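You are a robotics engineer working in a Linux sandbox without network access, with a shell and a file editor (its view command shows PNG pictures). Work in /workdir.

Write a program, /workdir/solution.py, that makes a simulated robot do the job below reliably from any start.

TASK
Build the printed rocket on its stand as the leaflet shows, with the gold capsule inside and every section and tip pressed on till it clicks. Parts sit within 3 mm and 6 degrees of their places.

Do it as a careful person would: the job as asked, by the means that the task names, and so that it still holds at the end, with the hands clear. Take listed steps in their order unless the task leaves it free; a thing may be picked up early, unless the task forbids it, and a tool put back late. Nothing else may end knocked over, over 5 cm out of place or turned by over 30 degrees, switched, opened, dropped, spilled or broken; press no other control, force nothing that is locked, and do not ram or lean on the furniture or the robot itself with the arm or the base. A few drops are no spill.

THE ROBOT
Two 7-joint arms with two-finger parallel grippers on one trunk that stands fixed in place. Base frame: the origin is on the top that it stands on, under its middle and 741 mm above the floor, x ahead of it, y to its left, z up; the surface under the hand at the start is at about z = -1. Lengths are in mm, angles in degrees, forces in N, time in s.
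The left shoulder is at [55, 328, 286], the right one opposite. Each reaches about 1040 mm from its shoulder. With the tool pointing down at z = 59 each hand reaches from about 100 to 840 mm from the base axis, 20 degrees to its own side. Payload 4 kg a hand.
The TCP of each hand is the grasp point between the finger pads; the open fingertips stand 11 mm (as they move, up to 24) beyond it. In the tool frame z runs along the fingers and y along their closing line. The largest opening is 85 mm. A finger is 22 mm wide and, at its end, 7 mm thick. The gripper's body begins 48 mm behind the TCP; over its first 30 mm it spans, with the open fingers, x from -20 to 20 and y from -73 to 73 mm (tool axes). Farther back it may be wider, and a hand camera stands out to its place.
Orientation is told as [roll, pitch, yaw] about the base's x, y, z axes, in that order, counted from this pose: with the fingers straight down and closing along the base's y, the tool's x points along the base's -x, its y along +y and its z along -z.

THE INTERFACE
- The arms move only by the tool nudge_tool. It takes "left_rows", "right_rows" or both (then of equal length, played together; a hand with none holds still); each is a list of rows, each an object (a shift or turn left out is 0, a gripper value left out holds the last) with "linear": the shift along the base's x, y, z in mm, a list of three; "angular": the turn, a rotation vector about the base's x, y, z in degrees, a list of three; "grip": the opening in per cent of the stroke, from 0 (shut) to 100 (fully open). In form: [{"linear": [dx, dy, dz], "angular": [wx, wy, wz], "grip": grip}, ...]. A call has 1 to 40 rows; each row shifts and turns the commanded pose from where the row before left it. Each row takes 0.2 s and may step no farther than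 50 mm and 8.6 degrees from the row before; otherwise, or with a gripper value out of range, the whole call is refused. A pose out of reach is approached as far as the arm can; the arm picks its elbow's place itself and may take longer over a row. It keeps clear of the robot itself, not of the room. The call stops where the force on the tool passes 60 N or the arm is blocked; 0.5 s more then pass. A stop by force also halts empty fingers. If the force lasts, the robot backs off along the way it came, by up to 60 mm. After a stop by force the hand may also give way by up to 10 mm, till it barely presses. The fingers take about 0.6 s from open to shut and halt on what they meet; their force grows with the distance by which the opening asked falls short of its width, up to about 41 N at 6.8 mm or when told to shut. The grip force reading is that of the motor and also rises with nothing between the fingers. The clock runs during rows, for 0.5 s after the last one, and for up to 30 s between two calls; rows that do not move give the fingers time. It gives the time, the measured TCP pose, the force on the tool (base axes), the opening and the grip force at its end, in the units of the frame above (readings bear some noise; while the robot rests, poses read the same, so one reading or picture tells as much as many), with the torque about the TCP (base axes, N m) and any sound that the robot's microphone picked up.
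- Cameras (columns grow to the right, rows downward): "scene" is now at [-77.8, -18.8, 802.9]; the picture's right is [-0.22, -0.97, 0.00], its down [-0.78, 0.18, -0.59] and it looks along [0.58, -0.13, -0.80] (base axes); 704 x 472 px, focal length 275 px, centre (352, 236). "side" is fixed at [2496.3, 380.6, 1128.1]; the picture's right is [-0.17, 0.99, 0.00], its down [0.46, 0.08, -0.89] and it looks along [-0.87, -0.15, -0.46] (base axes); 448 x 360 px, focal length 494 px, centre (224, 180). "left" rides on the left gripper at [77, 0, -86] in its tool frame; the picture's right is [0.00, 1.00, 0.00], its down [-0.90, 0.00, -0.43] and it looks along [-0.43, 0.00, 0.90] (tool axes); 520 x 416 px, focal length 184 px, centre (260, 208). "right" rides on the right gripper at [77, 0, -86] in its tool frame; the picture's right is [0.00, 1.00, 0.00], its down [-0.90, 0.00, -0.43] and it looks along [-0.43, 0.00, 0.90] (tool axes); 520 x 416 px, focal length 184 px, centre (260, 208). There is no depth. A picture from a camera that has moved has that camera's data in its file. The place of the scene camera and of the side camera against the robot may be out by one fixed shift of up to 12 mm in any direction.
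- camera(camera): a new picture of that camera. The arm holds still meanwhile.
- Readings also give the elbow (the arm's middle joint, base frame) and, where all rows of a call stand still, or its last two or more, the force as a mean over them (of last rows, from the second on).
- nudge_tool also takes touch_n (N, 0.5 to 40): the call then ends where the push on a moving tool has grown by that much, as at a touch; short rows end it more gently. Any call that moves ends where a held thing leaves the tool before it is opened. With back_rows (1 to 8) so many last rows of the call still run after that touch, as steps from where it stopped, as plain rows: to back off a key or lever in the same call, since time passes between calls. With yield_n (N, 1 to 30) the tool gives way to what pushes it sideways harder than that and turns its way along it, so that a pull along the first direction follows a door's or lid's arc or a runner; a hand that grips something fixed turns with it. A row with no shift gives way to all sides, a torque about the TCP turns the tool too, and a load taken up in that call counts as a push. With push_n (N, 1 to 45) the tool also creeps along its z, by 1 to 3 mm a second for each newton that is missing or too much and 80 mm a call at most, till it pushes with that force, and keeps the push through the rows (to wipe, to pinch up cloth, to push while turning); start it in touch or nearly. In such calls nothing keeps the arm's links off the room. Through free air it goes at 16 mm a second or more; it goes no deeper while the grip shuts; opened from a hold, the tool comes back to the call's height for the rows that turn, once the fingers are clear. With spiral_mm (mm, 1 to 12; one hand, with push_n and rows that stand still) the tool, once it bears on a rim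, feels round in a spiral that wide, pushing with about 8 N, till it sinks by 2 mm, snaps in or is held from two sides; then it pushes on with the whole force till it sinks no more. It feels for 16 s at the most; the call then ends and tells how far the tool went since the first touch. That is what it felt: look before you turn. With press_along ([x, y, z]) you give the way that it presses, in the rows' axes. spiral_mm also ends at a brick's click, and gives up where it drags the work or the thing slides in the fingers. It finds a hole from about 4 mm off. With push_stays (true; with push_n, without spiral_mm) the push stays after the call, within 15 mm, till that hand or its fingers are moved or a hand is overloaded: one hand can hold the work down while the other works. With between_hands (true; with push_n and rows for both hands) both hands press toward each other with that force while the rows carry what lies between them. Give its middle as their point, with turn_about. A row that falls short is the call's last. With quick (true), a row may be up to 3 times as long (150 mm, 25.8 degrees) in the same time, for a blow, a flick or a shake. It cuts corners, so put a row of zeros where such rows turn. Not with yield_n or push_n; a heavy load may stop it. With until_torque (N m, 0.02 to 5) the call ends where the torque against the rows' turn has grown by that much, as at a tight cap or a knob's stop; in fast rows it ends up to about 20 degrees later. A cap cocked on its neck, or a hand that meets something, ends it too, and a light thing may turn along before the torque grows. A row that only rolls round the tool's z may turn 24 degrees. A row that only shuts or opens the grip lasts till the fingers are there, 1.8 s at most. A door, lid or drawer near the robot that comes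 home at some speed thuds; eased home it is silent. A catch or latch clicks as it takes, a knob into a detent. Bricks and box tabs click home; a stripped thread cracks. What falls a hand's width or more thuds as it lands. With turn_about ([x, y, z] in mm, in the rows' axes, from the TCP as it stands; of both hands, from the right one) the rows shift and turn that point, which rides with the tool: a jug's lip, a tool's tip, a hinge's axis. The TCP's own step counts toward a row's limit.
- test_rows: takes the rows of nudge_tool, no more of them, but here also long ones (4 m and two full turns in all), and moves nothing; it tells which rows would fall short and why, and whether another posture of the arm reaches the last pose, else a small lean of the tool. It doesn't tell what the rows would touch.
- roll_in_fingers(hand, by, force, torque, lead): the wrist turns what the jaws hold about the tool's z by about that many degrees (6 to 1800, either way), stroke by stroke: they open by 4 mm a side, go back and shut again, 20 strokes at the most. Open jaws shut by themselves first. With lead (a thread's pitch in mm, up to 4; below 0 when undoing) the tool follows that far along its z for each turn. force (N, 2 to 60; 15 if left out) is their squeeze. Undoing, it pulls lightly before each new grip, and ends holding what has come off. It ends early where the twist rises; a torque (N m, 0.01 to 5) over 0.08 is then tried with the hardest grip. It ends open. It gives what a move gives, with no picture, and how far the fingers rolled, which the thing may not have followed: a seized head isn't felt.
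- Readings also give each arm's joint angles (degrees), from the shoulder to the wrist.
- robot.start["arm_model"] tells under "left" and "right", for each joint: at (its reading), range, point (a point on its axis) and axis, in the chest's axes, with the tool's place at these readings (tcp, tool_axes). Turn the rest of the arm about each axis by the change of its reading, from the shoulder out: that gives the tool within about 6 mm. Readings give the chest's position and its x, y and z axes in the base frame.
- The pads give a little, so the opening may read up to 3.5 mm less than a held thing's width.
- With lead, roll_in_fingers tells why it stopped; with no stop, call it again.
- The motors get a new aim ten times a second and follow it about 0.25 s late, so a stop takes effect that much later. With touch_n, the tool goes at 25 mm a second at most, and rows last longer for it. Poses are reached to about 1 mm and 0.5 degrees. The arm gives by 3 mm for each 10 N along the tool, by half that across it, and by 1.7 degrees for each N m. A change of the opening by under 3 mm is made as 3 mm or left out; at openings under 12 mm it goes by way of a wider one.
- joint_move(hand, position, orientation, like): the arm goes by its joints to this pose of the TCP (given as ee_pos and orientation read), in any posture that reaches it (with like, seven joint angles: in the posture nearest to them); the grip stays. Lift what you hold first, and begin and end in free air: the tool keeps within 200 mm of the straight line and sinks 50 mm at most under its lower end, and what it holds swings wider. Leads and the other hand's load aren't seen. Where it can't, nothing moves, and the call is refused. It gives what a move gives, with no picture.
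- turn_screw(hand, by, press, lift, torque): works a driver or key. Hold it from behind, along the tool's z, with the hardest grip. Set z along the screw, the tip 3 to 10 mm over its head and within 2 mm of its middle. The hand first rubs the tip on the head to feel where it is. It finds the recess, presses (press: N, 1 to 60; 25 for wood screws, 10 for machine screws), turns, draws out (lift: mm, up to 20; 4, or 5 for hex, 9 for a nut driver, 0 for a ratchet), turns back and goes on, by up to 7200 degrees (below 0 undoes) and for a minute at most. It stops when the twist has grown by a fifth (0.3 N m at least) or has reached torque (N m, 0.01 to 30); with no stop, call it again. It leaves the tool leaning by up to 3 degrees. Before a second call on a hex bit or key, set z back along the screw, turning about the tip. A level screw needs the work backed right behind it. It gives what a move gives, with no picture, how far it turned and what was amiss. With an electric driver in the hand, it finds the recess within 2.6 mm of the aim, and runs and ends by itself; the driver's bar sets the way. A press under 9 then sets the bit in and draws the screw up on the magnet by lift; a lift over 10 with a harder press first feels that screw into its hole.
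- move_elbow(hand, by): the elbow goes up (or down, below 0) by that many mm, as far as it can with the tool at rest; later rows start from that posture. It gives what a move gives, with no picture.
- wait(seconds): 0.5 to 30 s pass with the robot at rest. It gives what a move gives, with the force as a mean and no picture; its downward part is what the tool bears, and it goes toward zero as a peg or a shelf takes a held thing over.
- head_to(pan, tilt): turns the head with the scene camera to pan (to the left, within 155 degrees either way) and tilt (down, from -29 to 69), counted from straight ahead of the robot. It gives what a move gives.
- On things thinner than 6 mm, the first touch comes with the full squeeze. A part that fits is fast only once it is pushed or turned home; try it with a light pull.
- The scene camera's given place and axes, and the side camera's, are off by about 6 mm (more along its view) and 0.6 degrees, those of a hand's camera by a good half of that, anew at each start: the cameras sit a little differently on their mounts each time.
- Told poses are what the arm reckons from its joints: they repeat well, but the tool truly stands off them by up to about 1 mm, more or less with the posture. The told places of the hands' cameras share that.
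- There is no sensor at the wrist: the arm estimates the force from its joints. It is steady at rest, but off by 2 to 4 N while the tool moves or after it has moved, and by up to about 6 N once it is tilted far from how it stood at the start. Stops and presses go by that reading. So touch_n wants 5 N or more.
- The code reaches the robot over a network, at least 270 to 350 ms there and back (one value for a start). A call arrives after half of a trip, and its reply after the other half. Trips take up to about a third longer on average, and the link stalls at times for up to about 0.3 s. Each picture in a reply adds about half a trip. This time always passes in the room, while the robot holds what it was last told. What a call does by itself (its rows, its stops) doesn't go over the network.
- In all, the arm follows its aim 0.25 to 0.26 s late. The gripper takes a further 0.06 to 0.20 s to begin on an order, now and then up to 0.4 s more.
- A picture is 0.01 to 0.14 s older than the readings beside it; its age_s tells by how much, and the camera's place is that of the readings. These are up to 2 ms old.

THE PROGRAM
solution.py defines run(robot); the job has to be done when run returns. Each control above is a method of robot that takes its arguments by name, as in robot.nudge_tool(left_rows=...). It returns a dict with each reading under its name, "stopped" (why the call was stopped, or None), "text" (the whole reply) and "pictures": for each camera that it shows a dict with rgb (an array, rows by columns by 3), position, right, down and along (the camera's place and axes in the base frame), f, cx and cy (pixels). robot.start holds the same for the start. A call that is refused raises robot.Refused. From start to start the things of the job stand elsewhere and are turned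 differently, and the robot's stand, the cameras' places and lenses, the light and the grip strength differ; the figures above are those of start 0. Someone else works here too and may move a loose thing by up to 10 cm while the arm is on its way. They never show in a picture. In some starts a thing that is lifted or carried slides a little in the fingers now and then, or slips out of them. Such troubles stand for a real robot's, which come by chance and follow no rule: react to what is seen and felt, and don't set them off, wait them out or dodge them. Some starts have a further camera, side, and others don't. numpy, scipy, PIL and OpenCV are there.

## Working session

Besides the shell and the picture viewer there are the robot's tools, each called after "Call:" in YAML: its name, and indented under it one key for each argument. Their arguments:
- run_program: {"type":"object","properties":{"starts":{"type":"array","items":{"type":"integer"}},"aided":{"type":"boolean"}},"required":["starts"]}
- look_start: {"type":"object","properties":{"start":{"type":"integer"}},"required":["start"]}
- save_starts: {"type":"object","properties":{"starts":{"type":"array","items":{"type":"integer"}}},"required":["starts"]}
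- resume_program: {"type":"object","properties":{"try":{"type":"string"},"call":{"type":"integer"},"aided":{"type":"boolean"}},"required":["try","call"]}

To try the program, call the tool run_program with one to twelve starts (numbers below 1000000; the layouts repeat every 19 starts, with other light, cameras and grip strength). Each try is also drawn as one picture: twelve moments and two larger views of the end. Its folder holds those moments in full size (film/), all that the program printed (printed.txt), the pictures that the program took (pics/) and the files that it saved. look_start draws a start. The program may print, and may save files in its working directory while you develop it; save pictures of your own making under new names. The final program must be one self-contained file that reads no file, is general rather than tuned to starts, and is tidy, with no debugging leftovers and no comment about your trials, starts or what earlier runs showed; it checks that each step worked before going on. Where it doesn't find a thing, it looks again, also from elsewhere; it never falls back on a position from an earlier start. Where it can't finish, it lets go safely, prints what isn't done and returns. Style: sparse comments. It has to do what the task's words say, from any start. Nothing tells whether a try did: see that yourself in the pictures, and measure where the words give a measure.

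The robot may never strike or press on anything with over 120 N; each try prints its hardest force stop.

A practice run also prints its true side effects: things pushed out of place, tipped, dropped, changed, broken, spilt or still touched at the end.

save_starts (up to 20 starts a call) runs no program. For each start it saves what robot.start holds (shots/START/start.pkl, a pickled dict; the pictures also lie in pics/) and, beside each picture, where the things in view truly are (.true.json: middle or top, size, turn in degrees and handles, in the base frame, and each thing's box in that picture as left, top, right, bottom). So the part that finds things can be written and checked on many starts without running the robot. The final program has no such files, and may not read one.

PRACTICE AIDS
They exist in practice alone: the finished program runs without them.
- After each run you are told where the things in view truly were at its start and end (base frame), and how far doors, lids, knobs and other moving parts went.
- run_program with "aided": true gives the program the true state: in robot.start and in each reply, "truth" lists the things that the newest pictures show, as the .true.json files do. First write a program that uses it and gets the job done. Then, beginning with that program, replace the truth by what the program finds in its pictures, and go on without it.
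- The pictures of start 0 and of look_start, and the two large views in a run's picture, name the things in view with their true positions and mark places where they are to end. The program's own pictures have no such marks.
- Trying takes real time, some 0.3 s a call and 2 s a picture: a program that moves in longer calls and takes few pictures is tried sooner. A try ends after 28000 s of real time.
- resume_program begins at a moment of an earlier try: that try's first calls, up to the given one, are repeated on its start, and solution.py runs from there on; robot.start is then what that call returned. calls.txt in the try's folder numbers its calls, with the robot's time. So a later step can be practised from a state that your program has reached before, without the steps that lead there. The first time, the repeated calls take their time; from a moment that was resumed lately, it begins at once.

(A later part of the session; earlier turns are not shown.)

```bash
cd /workdir/dev; wc -l src/*.py *.py *.sh; cat src/a_base.py src/b_shape.py src/c_parts.py
```

```text
    84 src/a_base.py
    80 src/b_shape.py
    68 src/c_parts.py
   198 src/d_fit.py
    72 src/e_arm.py
    67 src/f_space.py
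   224 src/g_rig.py
   225 src/h_scene.py
   129 src/i_plan.py
   448 src/j_job.py
    13 dbg.py
    18 e1.py
    47 e2.py
    35 e3.py
    48 e4.py
    35 e5.py
    51 e6.py
    21 e7.py
    43 env.py
    20 fake.py
    50 geo.py
    14 k0.py
    42 kin0.py
    45 lib0.py
     1 m15.py
    16 mont.py
     9 montage.py
    42 rec.py
    10 t.py
    15 t2.py
    26 t3.py
     9 truth.py
    63 vz.py
    45 x0.py
     2 mk.sh
     2 pr.sh
     4 two.sh
  2321 total
"""Builds the model rocket on its stand. Lengths are in mm, angles in degrees, forces in N."""
import collections
import functools
import itertools
import warnings

import cv2
import numpy as np
from scipy import ndimage
from scipy.sparse.csgraph import dijkstra
from scipy.spatial import ConvexHull, cKDTree
from scipy.spatial.transform import Rotation

warnings.filterwarnings("ignore", message="Gimbal lock")

X, Y, Z = np.eye(3)
HANDS = ("right", "left")
TOOL_DOWN = np.diag([-1.0, 1.0, -1.0])


class Failed(Exception):
    """A step that could not be done."""


def unit(v):
    v = np.asarray(v, float)
    return v / np.maximum(np.linalg.norm(v, axis=-1, keepdims=True), 1e-12)


def norm(v):
    return np.linalg.norm(v, axis=-1)


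def lattice(*axes):
    return np.array(list(itertools.product(*axes)), float)


def wrap(angle, period=360.0):
    return (angle + period / 2) % period - period / 2


def rot(axis, degrees):
    x, y, z = axis
    k = np.array([[0, -z, y], [z, 0, -x], [-y, x, 0.0]])
    a = np.radians(degrees)[..., None, None]
    return np.eye(3) + np.sin(a) * k + (1 - np.cos(a)) * (k @ k)


def from_rotvec(v):
    return Rotation.from_rotvec(v, degrees=True).as_matrix()


def to_rotvec(R):
    return Rotation.from_matrix(R).as_rotvec(degrees=True)


def angle_between(a, b):
    return np.degrees(np.arccos(np.clip(np.sum(unit(a) * unit(b), -1), -1, 1)))


def heading(v):
    return np.degrees(np.arctan2(v[1], v[0]))


def pose(p=(0, 0, 0), R=np.eye(3)):
    T = np.eye(4)
    T[:3, :3], T[:3, 3] = R, p
    return T


def inv(T):
    return pose(-T[:3, :3].T @ T[:3, 3], T[:3, :3].T)


def apply(T, points):
    return np.asarray(points, float) @ T[:3, :3].T + T[:3, 3]


def shifted(T, d):
    return pose(T[:3, 3] + d, T[:3, :3])


def turned(axis, degrees):
    return pose(R=rot(axis, degrees))


# ---------------------------------------------------------------- shapes

def box(x, y, z):
    return [(a, b, c) for a in x for b in y for c in z]


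def segment(a, b, spacing=1.5):
    a, b = np.array(a, float), np.array(b, float)
    n = max(2, int(norm(b - a) / spacing + 0.37))
    t = np.linspace(0, 1, 2 * n + 1)[1::2, None]
    return a + t * (b - a), np.tile(unit(b - a), (n, 1))


def ring(r, z, x=0.0, y=0.0):
    a = np.linspace(0, 2 * np.pi, int(np.clip(3 * r + 0.37, 20, 120)), endpoint=False)
    c, s = np.cos(a), np.sin(a)
    return np.stack([x + r * c, y + r * s, z + 0 * a], 1), np.stack([-s, c, 0 * a], 1)


class Shape:
    """A union of lathed bodies (x, y, [(radius, height), ...]) and convex blocks, with further drawn edges."""

    def __init__(self, lathes=(), blocks=(), marks=()):
        self.lathes = [(np.array([x, y, 0.0]), np.array(p, float)) for x, y, p in lathes]
        self.hulls = [ConvexHull(np.array(b, float)) for b in blocks]
        edges, self.pieces, self.flanks = list(marks), [h.points for h in self.hulls], []
        for c, p in self.lathes:
            way = unit(np.diff(np.vstack([(0, p[0, 1]), p, (0, p[-1, 1])]), axis=0))
            edges += [ring(r, z, *c[:2]) for (r, z), a, b in zip(p, way, way[1:]) if a @ b < 0.9 and r > 2]
            steps = [i + 1 for i in range(len(p) - 1) if p[i, 1] == p[i + 1, 1]]
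            for part in np.split(p, steps):
                self.pieces.append(np.vstack([ring(1, 0)[0] * r + c + z * Z for r, z in part]))
                self.pieces[-1] = np.vstack([self.pieces[-1]] + [ring(r, z, *c[:2])[0] for r, z in part if r > 8])
                for a, b in zip(part, part[1:]):
                    if b[1] - a[1] > 1.6:
                        q, t = segment((a[0], 0, a[1]), (b[0], 0, b[1]))
                        self.flanks.append(np.column_stack([np.tile(c[:2], (len(q), 1)), q[:, ::2], t[:, 0] / t[:, 2]]))
        for h in self.hulls:
            for i, (tri, near) in enumerate(zip(h.simplices, h.neighbors)):
                edges += [segment(*h.points[np.delete(tri, k)]) for k, j in enumerate(near)
                          if j > i and h.equations[i, :3] @ h.equations[j, :3] < 0.95]
        self.points, self.tangents = (np.vstack(e) for e in zip(*edges))
        self.planes = [np.unique(h.equations.round(5), axis=0) for h in self.hulls]
        self.corners = np.vstack(self.pieces)
        self.low, self.high = self.corners.min(0), self.corners.max(0)
        self.middle, self.radius = (self.low + self.high) / 2, norm(self.high - self.low) / 2

    def edges(self, eye):
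        """Edge points and their tangents, with the outline of the round flanks as seen from eye."""
        points, tangents = [self.points], [self.tangents]
        if self.flanks:
            x, y, r, z, slope = np.vstack(self.flanks).T
            c = (r + slope * (eye[2] - z)) / np.maximum(np.hypot(eye[0] - x, eye[1] - y), 1e-6)
            for side in (1, -1):
                a = np.arctan2(eye[1] - y, eye[0] - x) + side * np.arccos(np.clip(c, -1, 1))
                points.append(np.stack([x + r * np.cos(a), y + r * np.sin(a), z], 1)[abs(c) < 1])
                tangents.append(unit(np.stack([slope * np.cos(a), slope * np.sin(a), 1 + 0 * a], 1))[abs(c) < 1])
        return np.vstack(points), np.vstack(tangents)

    def inside(self, q, depth):
        hit = np.zeros(len(q), bool)
        for c, p in self.lathes:
            r = np.minimum(*(np.interp(q[:, 2] + d, p[:, 1], p[:, 0], 0, 0) for d in (depth, -depth)))
            hit |= np.hypot(q[:, 0] - c[0], q[:, 1] - c[1]) < r - depth
        for e in self.planes:
            hit |= (q @ e[:, :3].T + e[:, 3]).max(1) < -depth
        return hit

    def hides(self, points, eye, depth=0.25):
        way = unit(eye - points)
        with np.errstate(divide="ignore", invalid="ignore"):
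            t = np.sort([(self.low + min(depth, 0) - points) / way, (self.high - min(depth, 0) - points) / way], 0)
        a, b = np.maximum(np.nanmax(t[0], 1), 0.8), np.minimum(np.nanmin(t[1], 1), norm(eye - points))
        hidden = a < b
        t = a[hidden, None] + (b - a)[hidden, None] * np.linspace(0, 1, 28) ** 1.6
        q = points[hidden, None] + way[hidden, None] * t[..., None]
        hidden[hidden] = self.inside(q.reshape(-1, 3), depth).reshape(t.shape).any(1)
        return hidden


def section(height, radius=22, peg=11, peg_height=8, bevel=0.7, marks=()):
    top = height + peg_height
    return Shape([(0, 0, [(radius - bevel, 0), (radius, bevel), (radius, height - bevel), (radius - bevel, height),
                          (peg, height), (peg, top - 1.2), (peg - 1.2, top)])],
                 marks=[ring(peg + 1, 0), *marks])


def cone(shank, height, radii, hole):
    return Shape([(0, 0, [(radii[0], 0), *zip(radii, np.linspace(shank, height, len(radii)))])], marks=[ring(hole, 0)])


def slot_edges():
    path = np.array([(21.9, 0, 6), (21.9, 2.3, 6), (21.9, 2.3, 50), (17.8, 2.3, 50), (17.8, 4.3, 50), (13.2, 4.3, 50),
                     (13.2, 0, 50)])
    paths = [path * (1, side, 1) @ rot(Z, turn).T for turn in (0, 90, 180, 270) for side in (1, -1)]
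    return [segment(a, b, 1.2) for p in paths for a, b in zip(p, p[1:])]


PIN = 38.5 / 2 ** 0.5
SHAPES = {
    "stand": Shape([(0, 0, [(62, 1), (62, 9.8), (60, 12), (18, 12), (18, 20.9), (16.9, 22)]),
                    *[(k, k, [(9, 12), (9, 21), (8, 22), (5, 22), (5, 37), (4, 38)]) for k in (PIN, -PIN)]],
                   [box((-8, 8), (-8, 8), (22, 34.4)) + box((-6.4, 6.4), (-6.4, 6.4), (36,))]),
    "tail": section(50, bevel=0.01, marks=slot_edges()),
    "fin": Shape(blocks=[box((0, 4), (-4, 4), (0, 43.5)),
                         box((4, 46.5), (-2, 2), (0, 20)) + box((4, 20.5), (-2, 2), (43.5,))]),
    "collar": section(13),
    "booster": section(62, 11, 6, 6.5),
    "tip": cone(7, 27.5, [11, 10.9, 10.4, 9.1, 7.0, 4.25, 0.8], 7),
    "tank": section(36),
    "band": section(13),
    "cabin": section(26, marks=[ring(7.7, 34)]),
    "capsule": Shape([(0, 0, [(6.35, 0), (7.15, 0.8), (7.15, 19), (3.8, 24)])]),
    "nose": cone(14, 55.7, [22, 21.7, 20.1, 17.2, 13.2, 7.8, 1.2], 12),
}
COLOURS = {"stand": "dark", "nose": "red", "fin": "red", "tank": "blue", "booster": "orange", "tip": "green",
           "band": "yellow", "capsule": "gold", "collar": "dark", "tail": "white", "cabin": "white"}
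COUNTS = {**dict.fromkeys(COLOURS, 1), "fin": 4, "booster": 2, "tip": 2}
RESTS = {**{kind: [rot(Y, tilt) for tilt in (0, 90, 180)] for kind in COLOURS},
         "stand": [np.eye(3)], "capsule": [np.eye(3), rot(Y, 90)], "tip": [rot(Y, 114), np.eye(3)],
         "nose": [rot(Y, 92), np.eye(3)], "fin": [np.eye(3), rot(Y, -90), *(rot(Y, 2.7) @ rot(X, a) for a in (90, -90))]}
# Per part: the top of the flank that can be held, and how much of that flank has to stay free to seat it.
FLANKS = {"tail": (50, 26), "collar": (13, 1.5), "tank": (36, 10), "band": (13, 1.5), "cabin": (26, 4),
          "booster": (62, 48), "capsule": (19, 10), "tip": (13, 0), "nose": (22, 1.5), "fin": (43.5, 17)}
RACK_HEIGHT = 4.2
RACK = Shape(blocks=[box((-5, 53), (-21, 21), (-4, 0.5)), box((7, 44), (-7, 7), (0, 10))])
SLOPE = rot(Y, -60) @ X
LEAFLET = Shape(blocks=[box((-8, 215), (-222, 222), (0,)) + box((152, 165), (-222, 222), (272,))])
MOUNT_SPREAD = [4, 4, 6, 0.4, 0.4, 0.4]
CONTRAST = np.array([[0.3, 0.5, 0.2], [0.8, -0.8, 0], [0.35, 0.35, -0.7]])


def fingertip(opening):
    """How far the fingertips stand beyond the TCP."""
    return np.sqrt(57.15 ** 2 - (opening / 2 - 5.4) ** 2) - 32.5


@functools.lru_cache(None)
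def gripper(opening):
    end, blocks = fingertip(opening), [box((-38, 38), (-38, 38), (-130, -75)) + box((-18, 18), (-30, 30), (-48,))]
    for side in (1, -1):
        pad, back, outer, knuckle = side * (opening / 2 + np.array([0, 7, 13, 27]))
        blocks += [box((-11, 11), (pad, back), (end - 38, end)) + box((-9, 9), (outer,), (end - 38, end - 6)),
                   box((-14, 14), (pad + 3 * side, knuckle), (end - 50, end - 38))
                   + box((-20, 20), (8 * side, 68 * side), (-85, -75))]
    return Shape(blocks=blocks)
```

```bash
cd /workdir/dev; cat src/d_fit.py src/e_arm.py src/f_space.py
```

```text
# ---------------------------------------------------------------- fitting shapes to pictures

class Body:
    """A shape at a pose, in the base frame or, while a hand holds it, in that tool's frame."""

    def __init__(self, kind, T, hand=None):
        self.kind, self.T, self.hand = kind, T, hand
        self.shape = SHAPES[kind] if isinstance(kind, str) else kind
        self.score = self.seen = self.gain = self.quality = 0.0

    @property
    def p(self):
        return self.T[:3, 3]

    @property
    def axis(self):
        return self.T[:3, 2]

    def moved(self, T):
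        return Body(self.kind, T, self.hand)


class View:
    def __init__(self, hand, picture, tool, opening):
        self.hand, self.tool, self.opening = hand, tool, round(opening)
        self.f, self.centre = picture["f"], np.array([picture["cx"], picture["cy"]]) - 0.5
        self.rgb = np.ascontiguousarray(picture["rgb"], np.uint8)
        self.size = np.array(self.rgb.shape[1::-1])
        self.drift, self.held = np.zeros(3), []

    def pixels(self, q):
        return self.centre + self.f * q[..., :2] / np.maximum(q[..., 2:], 1e-3)

    def colours(self):
        """Which pixels have each colour, judged against the table around them."""
        hsv = cv2.cvtColor(cv2.GaussianBlur(np.float32(self.rgb / 255), (0, 0), 0.7), cv2.COLOR_RGB2HSV)
        hue, sat, val = wrap(hsv[..., 0] - 120) + 120, hsv[..., 1], hsv[..., 2]
        wood = (hue > 10) & (hue < 62) & (sat > 0.2) & (sat < 0.66) & (val > 0.45)
        table = np.where(wood[..., None], hsv, np.median(hsv[wood], 0) if wood.any() else (0, 0.4, 0.8))[2::4, 2::4]
        table_sat, table_val = (cv2.resize(cv2.medianBlur(np.uint8(255 * table[..., k]), 25), self.size) / 255 for k in (1, 2))
        vivid = sat > table_sat + 0.12
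        return {"red": (hue > -25) & (hue < 14) & (sat > 0.46), "orange": (hue > 13) & (hue < 34) & vivid,
                "gold": (hue > 26) & (hue < 52) & vivid, "yellow": (hue > 30) & (hue < 60) & vivid,
                "green": (hue > 80) & (hue < 175) & (sat > 0.28), "blue": (hue > 190) & (hue < 250) & (sat > 0.26),
                "white": (sat < table_sat - 0.08) & (val > 0.55 * table_val),
                "dark": (sat < 0.33) & (val < np.where(sat < 0.15, 0.7, 0.55) * table_val), "wood": wood}

    def sample(self, image, uv):
        uv = uv.astype(np.float32)
        return cv2.remap(image, uv[..., 0], uv[..., 1], cv2.INTER_CUBIC, borderMode=cv2.BORDER_REPLICATE)


class Sight:
    """The hand cameras' true mounts and the parts' common scale, and the fits that use and refine them."""

    def __init__(self, mounts):
        self.mounts, self.scale = dict(mounts), 1.0

    def camera(self, view):
        return shifted(view.tool @ self.mounts[view.hand], view.drift)

    def project(self, view, points):
        return view.pixels(apply(inv(self.camera(view)), points))

    def size_of(self, body):
        return self.scale if isinstance(body.kind, str) else 1.0

    def to_camera(self, view, body):
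        """The matrix that takes the shape's own points into the camera's frame."""
        M = inv(self.mounts[view.hand] if body.hand else self.camera(view)) @ body.T
        M[:3, :3] *= self.size_of(body)
        return M

    def mask(self, view, bodies, zoom=1, origin=(0, 0), size=None):
        image = np.zeros((view.size if size is None else size)[::-1] * zoom, np.uint8)
        for body in bodies:
            M = self.to_camera(view, body)
            for piece in body.shape.pieces:
                q = apply(M, piece)
                if (q[:, 2] > 5).all():
                    uv = (view.pixels(q) - origin + 0.5) * zoom - 0.5
                    cv2.fillConvexPoly(image, cv2.convexHull(np.int32(np.clip(uv, -2e4, 2e4) * 16)), 1, shift=4)
        return image

    def visible_edges(self, view, body, others):
        """Visible edge points (shape frame), their picture normals and which of them lie on the outline."""
        M = self.to_camera(view, body)
        eye = np.linalg.inv(M)[:3, 3]
        points, tangents = body.shape.edges(eye)
        q = apply(M, points)
        uv = view.pixels(q)
        along = view.pixels(q + tangents @ M[:3, :3].T * 0.1) - uv
        keep = (q[:, 2] > 10) & (uv > 4).all(1) & (uv < view.size - 5).all(1) & (norm(along) > 0.02 * view.f / q[:, 2])
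        keep[keep] = ~body.shape.hides(points[keep], eye)
        for other in others:
            if other is not body and keep.any() and other.hand in (None, view.hand):
                N = self.to_camera(view, other)
                a, b = apply(M, body.shape.middle), apply(N, other.shape.middle)
                if norm(unit(a) - unit(b)) < 1.3 * (body.shape.radius / norm(a) + other.shape.radius / norm(b)):
                    N = np.linalg.inv(N)
                    exact = other.hand == body.hand and isinstance(other.kind, str)
                    keep[keep] = ~other.shape.hides(apply(N, q[keep]), N[:3, 3], 0.25 if exact else -1.2)
        points, uv, normals = points[keep], uv[keep], unit(along[keep]) @ np.array([[0, 1], [-1, 0]])
        if len(points) < 3:
            return points[:0], normals[:0], np.zeros(0, bool)
        origin = np.floor(uv.min(0)) - 3
        mask = self.mask(view, [body], 4, origin, np.int32(uv.max(0) - origin + 4))
        plus, minus = (mask[tuple(np.int32((uv + d * normals - origin + 0.5) * 4).T[::-1])] for d in (0.6, -0.6))
        normals[plus > minus] *= -1
        outline = plus != minus
        pairs = cKDTree(uv).query_pairs(3.0, output_type="ndarray")
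        i, j = np.vstack([pairs, pairs[:, ::-1]]).T
        gap = abs(np.sum((uv[j] - uv[i]) * normals[i], 1))
        crowded = np.zeros(len(uv), bool)
        crowded[i[(abs(np.sum(normals[i] * normals[j], 1)) > 0.9) & (gap < 2.2) & outline[j]]] = True
        keep = outline | ~crowded
        return points[keep], normals[keep], outline[keep]

    def match(self, view, body, edges, reach):
        """Finds each edge in the picture along its normal; gives the pixels found and their weights."""
        points, normals, outline = edges
        uv = view.pixels(apply(self.to_camera(view, body), points))
        steps = np.arange(-reach - 1.5, reach + 1.6, 0.5)
        line = uv[:, None] + steps[:, None] * normals[:, None]
        side = (normals @ np.array([[0, 1], [-1, 0]]))[:, None]
        image = view.rgb.astype(np.float32)
        profile = sum(view.sample(image, line + k * side) for k in (-0.9, 0, 0.9)) / 3
        change = (profile[:, 2:] - profile[:, :-2]) @ CONTRAST.T
        strength = ndimage.gaussian_filter1d(change, 0.8, axis=1)
        strength = norm(strength)
        a, b, c = strength[:, :-2], strength[:, 1:-1], strength[:, 2:]
        at = steps[2:-2] + 0.25 * np.clip((a - c) / np.minimum(a - 2 * b + c, -1e-6), -1, 1)
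        best = np.argmax(np.where((b >= a) & (b > c), b * np.exp(-0.5 * (at / (0.8 * reach)) ** 2), 0), 1)
        rows = np.arange(len(uv))
        peak = np.where((b >= a) & (b > c), b, 0)[rows, best]
        weight = peak ** 2 / (peak ** 2 + 9.0 ** 2) * np.where(outline, 1.0, 0.5)
        return uv + at[rows, best, None] * normals, weight

    def fit(self, pairs, slack, others=(), reaches=(5, 3, 2, 1.5, 1.5), camera=None, scale=0.0, drift=0):
        """Moves bodies onto their edges in the (view, body) pairs.

        slack gives each free body's prior spread: three shifts and three turns along the axes of its frame.
        camera (six spreads), scale and drift free the mount, the parts' scale and each view's own place.
        """
        views = list(dict.fromkeys(v for v, _ in pairs))
        spreads = {**slack, **{v: np.ones(3) * drift for v in views if drift}, "scale": [scale], "swell": [0.15]}
        if camera is not None:
            spreads["camera"] = camera
        ends = np.cumsum([len(s) for s in spreads.values()])
        slot = {key: slice(e - len(s), e) for (key, s), e in zip(spreads.items(), ends)}
        prior = 1 / np.maximum(np.concatenate(list(spreads.values())), 1e-5) ** 2
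        total = np.zeros(len(prior))
        for reach in reaches:
            found = []
            for view, body in pairs:
                edges = self.visible_edges(view, body, [*others, Body(gripper(view.opening), np.eye(4), view.hand)])
                if len(edges[0]):
                    found.append((view, body, edges, *self.match(view, body, edges, reach)))
            for _ in range(3):
                H, g, tally = np.diag(prior), -prior * total, {b: np.array([0, 1e-9]) for _, b in pairs}
                for view, body, (points, normals, outline), seen, weight in found:
                    M = self.to_camera(view, body)
                    q = apply(M, points)
                    miss = np.sum((seen - view.pixels(q)) * normals, 1) - total[slot["swell"]] * outline
                    pull = view.f / q[:, 2:] * np.column_stack([normals, -np.sum(normals * q[:, :2], 1) / q[:, 2]])
                    C = (self.mounts[view.hand] if body.hand else self.camera(view))[:3, :3]
                    J = np.zeros((len(q), len(prior)))
                    if body in slack:
                        J[:, slot[body]] = np.hstack([pull @ C.T, np.radians(np.cross(q - M[:3, 3], pull) @ C.T)])
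                    if camera is not None:
                        J[:, slot["camera"]] = -np.hstack([pull, np.radians(np.cross(q, pull))])
                    if drift and not body.hand:
                        J[:, slot[view]] = -pull @ C.T
                    if isinstance(body.kind, str):
                        J[:, slot["scale"]] = np.sum((q - M[:3, 3]) * pull, 1, keepdims=True) / self.scale
                    J[:, slot["swell"]] = outline[:, None]
                    w = weight / (1 + (miss / (0.3 * reach)) ** 2) ** 2
                    H += J.T @ (J * w[:, None]) / 0.6
                    g += J.T @ (w * miss) / 0.6
                    tally[body] += np.sum(weight * np.exp(-0.5 * (miss / 0.6) ** 2)), np.sum(np.where(outline, 1, 0.5))
                step = np.linalg.solve(H, g)
                total += step
                for key, s in slot.items():
                    if isinstance(key, Body):
                        key.T = pose(key.p + step[s][:3], from_rotvec(step[s][3:]) @ key.T[:3, :3])
                    elif isinstance(key, View):
                        key.drift = key.drift + step[s]
                    elif key == "camera":
                        hand = views[0].hand
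                        self.mounts[hand] = self.mounts[hand] @ pose(step[s][:3], from_rotvec(step[s][3:]))
                    elif key == "scale":
                        self.scale += step[s][0]
        for body, (good, count) in tally.items():
            body.score, body.seen = good / count, count
        self.swell, self.cov, self.slot, self.found = total[slot["swell"]][0], np.linalg.inv(H), slot, found


# ---------------------------------------------------------------- kinematics

class Arm:
    """One arm's kinematics, taken back to all joints at zero from the robot's own model of it."""

    SWIVELS = np.arange(-75.0, 76, 15)

    def __init__(self, model, chest):
        points = np.vstack([model["point"], model["tcp"]]) + chest
        axes, tool = unit(model["axis"]), np.array(model["tool_axes"]).T
        for i in range(6, -1, -1):
            R = rot(axes[i], -model["at"][i])
            points[i + 1:] = points[i] + (points[i + 1:] - points[i]) @ R.T
            axes[i + 1:], tool = axes[i + 1:] @ R.T, R @ tool
        self.points, self.axes, self.zero = points, np.round(axes), np.round(tool)
        self.limits = np.array(model["range"])
        self.shoulder = np.array([*points[0, :2], points[1, 2]])
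        self.lengths = np.diff(points[1::2, 2])

    def chain(self, q):
        """The joints' places followed by the TCP, the joints' axes and the tool's axes."""
        R = np.broadcast_to(np.eye(3), q.shape[:-1] + (3, 3))
        points, axes = [np.broadcast_to(self.points[0], q.shape[:-1] + (3,))], []
        for i in range(7):
            R = R @ rot(self.axes[i], q[..., i])
            axes.append(R @ self.axes[i])
            points.append(points[-1] + R @ (self.points[i + 1] - self.points[i]))
        return np.stack(points, -2), np.stack(axes, -2), R @ self.zero

    def tool(self, q):
        points, _, R = self.chain(q)
        return pose(points[7], R)

    def postures(self, T):
        """Joint angles near those that reach T, for several places of the elbow and all four branches."""
        upper, lower, wrist = self.lengths
        v = T[:3, 3] - wrist * T[:3, 2] - self.shoulder
        d, n = norm(v), unit(v)
        if not upper - lower < d < upper + lower:
            return np.zeros((0, 7))
        bend = np.arccos((d * d - upper ** 2 - lower ** 2) / (2 * upper * lower))
        a = (d * d + upper ** 2 - lower ** 2) / (2 * d)
        elbow = a * n + np.sqrt(upper ** 2 - a * a) * rot(n, self.SWIVELS) @ unit(Z - n * n[2])
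        z = elbow / upper
        x = ((v - elbow) / lower - np.cos(bend) * z) / np.sin(bend)
        first = np.stack([x, np.cross(z, x), z], -1)
        last = np.swapaxes(first @ rot(Y, np.degrees(bend)), 1, 2) @ T[:3, :3] @ self.zero.T

        def angles(M, s):
            return np.stack([np.arctan2(s * M[:, 1, 2], s * M[:, 0, 2]), s * np.arccos(np.clip(M[:, 2, 2], -1, 1)),
                             np.arctan2(s * M[:, 2, 1], -s * M[:, 2, 0])], 1)

        q = [np.hstack([angles(first, s), np.full((len(z), 1), bend), angles(last, t)]) for s in (1, -1) for t in (1, -1)]
        return np.degrees(np.vstack(q)) * self.axes.sum(1)

    def solve(self, q, T):
        """The posture next to q that reaches T, or None."""
        for _ in range(20):
            points, axes, R = self.chain(q)
            miss = np.concatenate([T[:3, 3] - points[7], 5 * to_rotvec(T[:3, :3] @ R.T)])
            if norm(miss) < 0.05:
                return q
            J = np.hstack([np.radians(np.cross(axes, points[7] - points[:7])), 5 * axes]).T
            step = J.T @ np.linalg.solve(J @ J.T + 0.02 * np.eye(6), miss)
            q = q + step / max(1, abs(step).max() / 12)
        return None

    def margin(self, q):
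        """Degrees left before a joint's limit, or before the elbow comes too near straight."""
        return np.minimum(np.minimum(q - self.limits[:, 0], self.limits[:, 1] - q).min(-1), q[..., 3] - 14)


# ---------------------------------------------------------------- free space

def disc(x, y, r, z=0.0):
    return ring(1, 0)[0] * r + (x, y, z)


def surface(blocks, spacing):
    points = []
    for block in blocks:
        hull = ConvexHull(block)
        for corners in hull.points[hull.simplices]:
            n = int(norm(corners - np.roll(corners, 1, 0)).max() / spacing) + 1
            points += [corners] + [np.array([(i, j, n - i - j) for i in range(n + 1) for j in range(n + 1 - i)]) @ corners / n]
    points = np.vstack(points)
    return points[np.unique(np.round(points / (0.7 * spacing)), axis=0, return_index=True)[1]]


@functools.lru_cache(None)
def hand_points(opening):
    """Points on the fingers and on the rest of the hand, with its camera, in the tool frame."""
    palm, pad, link, other_pad, other_link = gripper(opening).pieces
    rest = [palm, link, other_link, box((38, 96), (-22, 22), (-125, -70)), box((-57, -38), (-25, 25), (-118, -72)),
            box((0, 92), (-47, 47), (-178, -132))]
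    return np.vstack([pad, other_pad, surface([pad, other_pad], 5)]), np.vstack([*rest, surface(rest, 16)])


@functools.lru_cache(None)
def skins(shape):
    return [np.vstack([piece, surface([piece], max(3, shape.radius / 25))]) for piece in shape.pieces]


class Space:
    """Heights of what stands on the table, widened by three margins, inside an outline that keeps off the walls.

    Shelves may hang over the side of the table that lies beyond the line wall_side (a direction and a distance).
    """

    CORNER, SIZE, MARGINS, CEILING = np.array([-300, -800]), 1600, (2, 7, 18), 718

    def __init__(self, floor, solids, outline, wall_side):
        self.floor, self.maps, terraces = floor, np.full((3, self.SIZE, self.SIZE), floor, np.float32), []
        for solid in solids:
            z, cells = solid[:, 2], np.int32((solid[:, :2] - self.CORNER)[:, ::-1] * 16)
            levels = np.linspace(z.min(), z.max(), int(np.clip(np.ptp(z) / 5, 1, 14)) + 1)
            terraces += [(top, cv2.convexHull(cells[z >= low])) for low, top in zip(levels, levels[1:]) if top > floor]
        for top, hull in sorted(terraces, key=lambda t: t[0]):
            for heights, margin in zip(self.maps, self.MARGINS):
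                cv2.fillConvexPoly(heights, hull, float(top), shift=4)
                cv2.polylines(heights, [hull], True, float(top), 2 * margin - 1, shift=4)
        self.outline, self.wall_side = ConvexHull(outline[:, :2]).equations, wall_side

    def height(self, points, level):
        i = np.clip(np.rint(points[..., :2] - self.CORNER).astype(int), 0, self.SIZE - 1)
        return self.maps[level, i[..., 0], i[..., 1]]

    def above(self, points, level):
        return (points[..., 2] - self.height(points, level)).min(-1)

    def headroom(self, points):
        """Height to spare for travel, which passes over any loose part wherever it may have been put."""
        return np.minimum(self.above(points, 2) - 10, points[..., 2].min(-1) - self.floor - 84)

    def within(self, points):
        overhead = np.maximum(self.CEILING - points[..., 2], self.wall_side[1] - points @ self.wall_side[0])
        return np.minimum(-(points[..., :2] @ self.outline[:, :2].T + self.outline[:, 2]).max(-1), overhead).min(-1)
```

```bash
cd /workdir/dev; cat src/g_rig.py
```

```text
# ---------------------------------------------------------------- moving the robot

def tool_axes(yaw, lean=0.0):
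    """Fingers down, closing level; a lean above zero points them toward the camera's side and raises it."""
    return rot(Z, yaw) @ rot(Y, lean) @ TOOL_DOWN


def spine(arm, q):
    """Points along the middle of the upper arm (7), the forearm (7) and the wrist and hand (6)."""
    p = arm.chain(q)[0]
    return np.concatenate([np.linspace(p[..., a, :], p[..., b, :], n, axis=-2)[..., skip:, :]
                           for a, b, n, skip in ((1, 3, 9, 2), (3, 5, 8, 1), (5, 7, 7, 1))], -2)


class Rig:
    """The robot's controls, with collision-checked travel."""

    SPOKES = unit([(x, y, z) for x in (-1, 0, 1) for y in (-1, 0, 1) for z in (-1, 0) if x or y or z] + [Z])

    def __init__(self, robot):
        self.robot, self.last = robot, robot.start
        chest = np.array(robot.start["chest position"])
        self.arms = {h: Arm(robot.start["arm_model"][h], chest) for h in HANDS}
        self.mounts = {}
        for h in HANDS:
            model = robot.start["arm_model"][h]
            tool = pose(model["tcp"] + chest, from_rotvec(to_rotvec(np.array(model["tool_axes"]).T)))
            self.mounts[h] = inv(tool) @ self.camera_pose(robot.start["pictures"][h])
        self.random = np.random.default_rng(0)
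        self.snapped, self.parked, self.holding = False, {}, None

    @staticmethod
    def camera_pose(picture):
        return pose(picture["position"], from_rotvec(to_rotvec(np.array([picture[k] for k in ("right", "down", "along")]).T)))

    def joints(self, hand):
        return np.array(self.last[hand + "_joint angles"])

    def tool(self, hand):
        turn = Rotation.from_euler("xyz", self.last[hand + "_orientation"], degrees=True)
        return pose(self.last[hand + "_ee_pos"], turn.as_matrix() @ TOOL_DOWN)

    def opening(self, hand):
        return float(np.clip(self.last[hand + "_opening"], 0, 85))

    def force(self, hand):
        return np.array(self.last.get(hand + "_mean force", self.last[hand + "_contact_force"]))

    def view(self, hand, picture):
        return View(hand, picture, self.camera_pose(picture) @ inv(self.mounts[hand]), self.opening(hand))

    def look(self, hand):
        return self.view(hand, self.robot.camera(camera=hand)["pictures"][hand])

    def note(self, reply):
        self.last = reply
        self.snapped |= any(word in str(reply.get("heard", "")) for word in ("snap", "click"))
        if self.holding and self.opening(self.holding[0]) < 0.5 * self.holding[1]:
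            self.holding = None
            raise Failed("it slipped out of the fingers")
        return reply["stopped"]

    def nudge(self, hand, rows, **options):
        """Gives why the rows were cut short, or None."""
        reply = self.robot.nudge_tool(**{hand + "_rows": rows}, **options)
        return self.note(reply) or next((line for line in reply["text"].split("\n") if line.startswith("stopped")), None)

    def line(self, hand, T, step=30.0, opening=None, settle=0, **options):
        start = self.tool(hand)
        shift, turn = T[:3, 3] - start[:3, 3], to_rotvec(T[:3, :3] @ start[:3, :3].T)
        n = int(np.clip(np.ceil(max(norm(shift) / step, norm(turn) / 7)), 1, 40 - settle))
        rows = [{"linear": (shift / n).tolist(), "angular": (turn / n).tolist()} for _ in range(n)] + [{}] * settle
        if opening is not None:
            rows[0]["grip"] = min(100.0, opening / 0.85)
        return self.nudge(hand, rows, **options)

    def shift(self, hand, by, step=30.0, **options):
        return self.line(hand, shifted(self.tool(hand), by), step, **options)

    def grip(self, hand, opening):
        self.nudge(hand, [{"grip": min(100.0, opening / 0.85)}])

    def give(self, hand):
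        """The matrix that takes a force on the tool to the distance by which the arm yields."""
        points, axes, R = self.arms[hand].chain(self.joints(hand))
        levers = np.cross(axes, points[7] - points[:7])
        return R @ np.diag([0.15, 0.15, 0.3]) @ R.T + 5e-7 * levers.T @ levers

    def lower(self, hand, depth, step=1.5, touch=6):
        """Goes down till it touches, by depth at the most; tells whether it touched."""
        goal = self.tool(hand)[2, 3] - depth
        for _ in range(3):
            left = self.tool(hand)[2, 3] - goal
            if left > 0.8 and self.shift(hand, -min(left, 40 * step) * Z, step, touch_n=touch):
                return True
        return False

    def push(self, hand, force, **options):
        way = unit(self.give(hand) @ -Z)
        self.nudge(hand, [{}] * 6, push_n=force, press_along=(-Z if options else way).tolist(), **options)

    def unload(self, hand):
        for _ in range(3):
            force = self.force(hand)
            if force[2] > 5:
                self.shift(hand, 0.95 * self.give(hand) @ force, 6, settle=2)

    def other_spine(self, hand, parked):
        other = HANDS[hand == "right"]
        return spine(self.arms[other], self.parked[other] if parked and other in self.parked else self.joints(other))

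    def arm_clearance(self, hand, q, space, parked=True):
        """Room left (mm) between the arm in postures q and the table's things, the walls and the robot itself."""
        arm = self.arms[hand]
        line = spine(arm, q)
        skin = (line[:, :17, None] + 52 * self.SPOKES).reshape(len(q), -1, 3)
        own = np.concatenate([line[:, :5], np.broadcast_to(np.linspace(arm.shoulder * (1, 1, 0), arm.shoulder, 5), (len(q), 5, 3))], 1)
        return np.min([space.above(skin, 2) - 8, space.within(skin),
                       norm(line[:, :, None] - self.other_spine(hand, parked)).min((1, 2)) - 160,
                       norm(line[:, 15:, None] - own[:, None]).min((1, 2)) - 135], 0)

    def posture(self, hand, T, space, lift=0.0):
        """The cost of the best way to hold the tool at T and to raise it by lift, and that raised posture."""
        arm, top = self.arms[hand], shifted(T, lift * Z)
        q, raised = arm.postures(T), arm.postures(top)
        if not len(q) or not len(raised):
            return np.inf, None
        margin = np.minimum(arm.margin(q), arm.margin(raised))
        now = self.joints(hand)
        keep = (margin > 3) & (abs(q - raised).max(1) < 75) & (q[:, 1] * now[1] > 0) & ((now[1] > 0) | (q[:, 2] * now[2] >= 0))
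        if not keep.any():
            return np.inf, None
        q, margin = q[keep], margin[keep]
        room = np.minimum(self.arm_clearance(hand, q, space), self.arm_clearance(hand, raised[keep], space))
        cost = (np.maximum(0, 25 - margin) + 0.1 * abs(np.tile(arm.SWIVELS, 4))[keep] + 0.06 * abs(q[:, 4])
                + 0.6 * np.maximum(0, 18 - abs(q[:, 5])) + 0.25 * np.maximum(0, 25 - room) + 1e3 * (room < -5)
                + 0.04 * abs(q - now).max(1) + 0.04 * abs(q - now)[:, 2])
        for i in np.argsort(cost)[:3]:
            low = arm.solve(q[i], T) if cost[i] < 1e3 else None
            high = None if low is None else arm.solve(low, top)
            if high is not None:
                both = np.array([low, high])
                if arm.margin(both).min() > 4 and self.arm_clearance(hand, both, space).min() > 0:
                    return cost[i], high
        return np.inf, None

    def clearance(self, hand, q, space, load):
        points, _, R = self.arms[hand].chain(q)
        skin = points[:, 7:] + load @ np.swapaxes(R, 1, 2)
        return np.min([self.arm_clearance(hand, q, space, False), space.headroom(skin), space.within(skin[:, ::3]),
                       10 * (self.arms[hand].margin(q) - 3)], 0)

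    def route(self, hand, goal, space, load):
        """Postures that lead to goal along free straight lines in joint space."""
        arm, start = self.arms[hand], self.joints(hand)
        nodes, checked = [start, goal], {}
        least = np.minimum(self.clearance(hand, np.array(nodes), space, load) - 2, 0)

        def free(i, j):
            if (i, j) not in checked:
                q = np.linspace(nodes[i], nodes[j], int(norm(nodes[i] - nodes[j]) / 3) + 2)
                allowed = np.linspace(*(least[k] if k < 2 else 0 for k in (i, j)), len(q))
                checked[i, j] = checked[j, i] = all((self.clearance(hand, q[s], space, load) >= allowed[s]).all()
                                                    for s in (slice(None, None, 5), slice(None)))
            return checked[i, j]

        for spread in (0, 0, 10, 20, 30, 45):
            while True:
                cost = norm(np.array(nodes)[:, None] - nodes) + 25
                for edge in (e for e in checked if not checked[e]):
                    cost[edge] = np.inf
                before = dijkstra(cost, indices=1, return_predecessors=True)[1]
                if before[0] < 0:
                    break
                path = [0]
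                while path[-1] != 1:
                    path.append(before[path[-1]])
                if all(free(i, j) for i, j in zip(path, path[1:])):
                    return [nodes[i] for i in path[1:]]
            for t, rise, pull in itertools.product((0, 0.3, 0.5, 0.7, 1), (0, 40, 80, 150), (0, 0.25)):
                q = start + t * (goal - start) + self.random.normal(0, spread, 7)
                T = arm.tool(q)
                q = arm.solve(q, shifted(T, rise * Z + pull * ((350, 0, 0) - T[:3, 3]) * (1, 1, 0)))
                if q is not None and min(norm(nodes - q)) > 1 and self.clearance(hand, q[None], space, load)[0] > 0:
                    nodes.append(q)
        raise Failed(f"no free way for the {hand} arm")

    def swing(self, hand, q):
        """One straight line in joint space, in pieces short enough for the robot to keep to it."""
        start, T = self.joints(hand), self.arms[hand].tool(q)
        track = self.arms[hand].chain(np.linspace(start, q, 12))[0][:, 7]
        size, sink = abs(q - start).max(), track[[0, -1], 2].min() - track[:, 2].min()
        if size < 95 and sink < 30 and norm(track - np.linspace(track[0], track[-1], 12)).max() < 130:
            angles = Rotation.from_matrix(T[:3, :3] @ TOOL_DOWN.T).as_euler("xyz", degrees=True)
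            try:
                stopped = self.note(self.robot.joint_move(hand=hand, position=T[:3, 3].tolist(),
                                                          orientation=angles.tolist(), like=q.tolist()))
            except self.robot.Refused:
                stopped = self.line(hand, T) if size < 10 else False
            if stopped:
                raise Failed(stopped)
            if stopped is None:
                return
        self.swing(hand, (start + q) / 2)
        self.swing(hand, q)

    def travel(self, hand, goal, space, held=()):
        load = np.vstack([*hand_points(round(self.opening(hand))), *held])
        for q in self.route(hand, goal, space, load):
            self.swing(hand, q)

    def duck(self, hand):
        """Draws a high elbow straight in toward the middle, from under whatever juts out of a wall."""
        arm, q, highest = self.arms[hand], self.joints(hand), Space.CEILING - 55
        T, elbow = arm.tool(q), arm.chain(q)[0][3]
        if elbow[2] > highest + 3:
            options = np.vstack([arm.postures(shifted(T, d)) for d in lattice(range(-40, 81, 20), range(-60, 61, 20), [0])])
            e = arm.chain(options)[0][:, 3]
            bad = (e[:, 2] > highest) | (abs(e[:, 1]) > abs(elbow[1])) | (options[:, 1] * q[1] < 0) | (arm.margin(options) < 5)
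            cost = abs(e[:, 0] - elbow[0]) + 0.5 * abs(options - q).max(1) + 1e3 * bad
            if cost.min() < 100:
                self.swing(hand, options[cost.argmin()])
```

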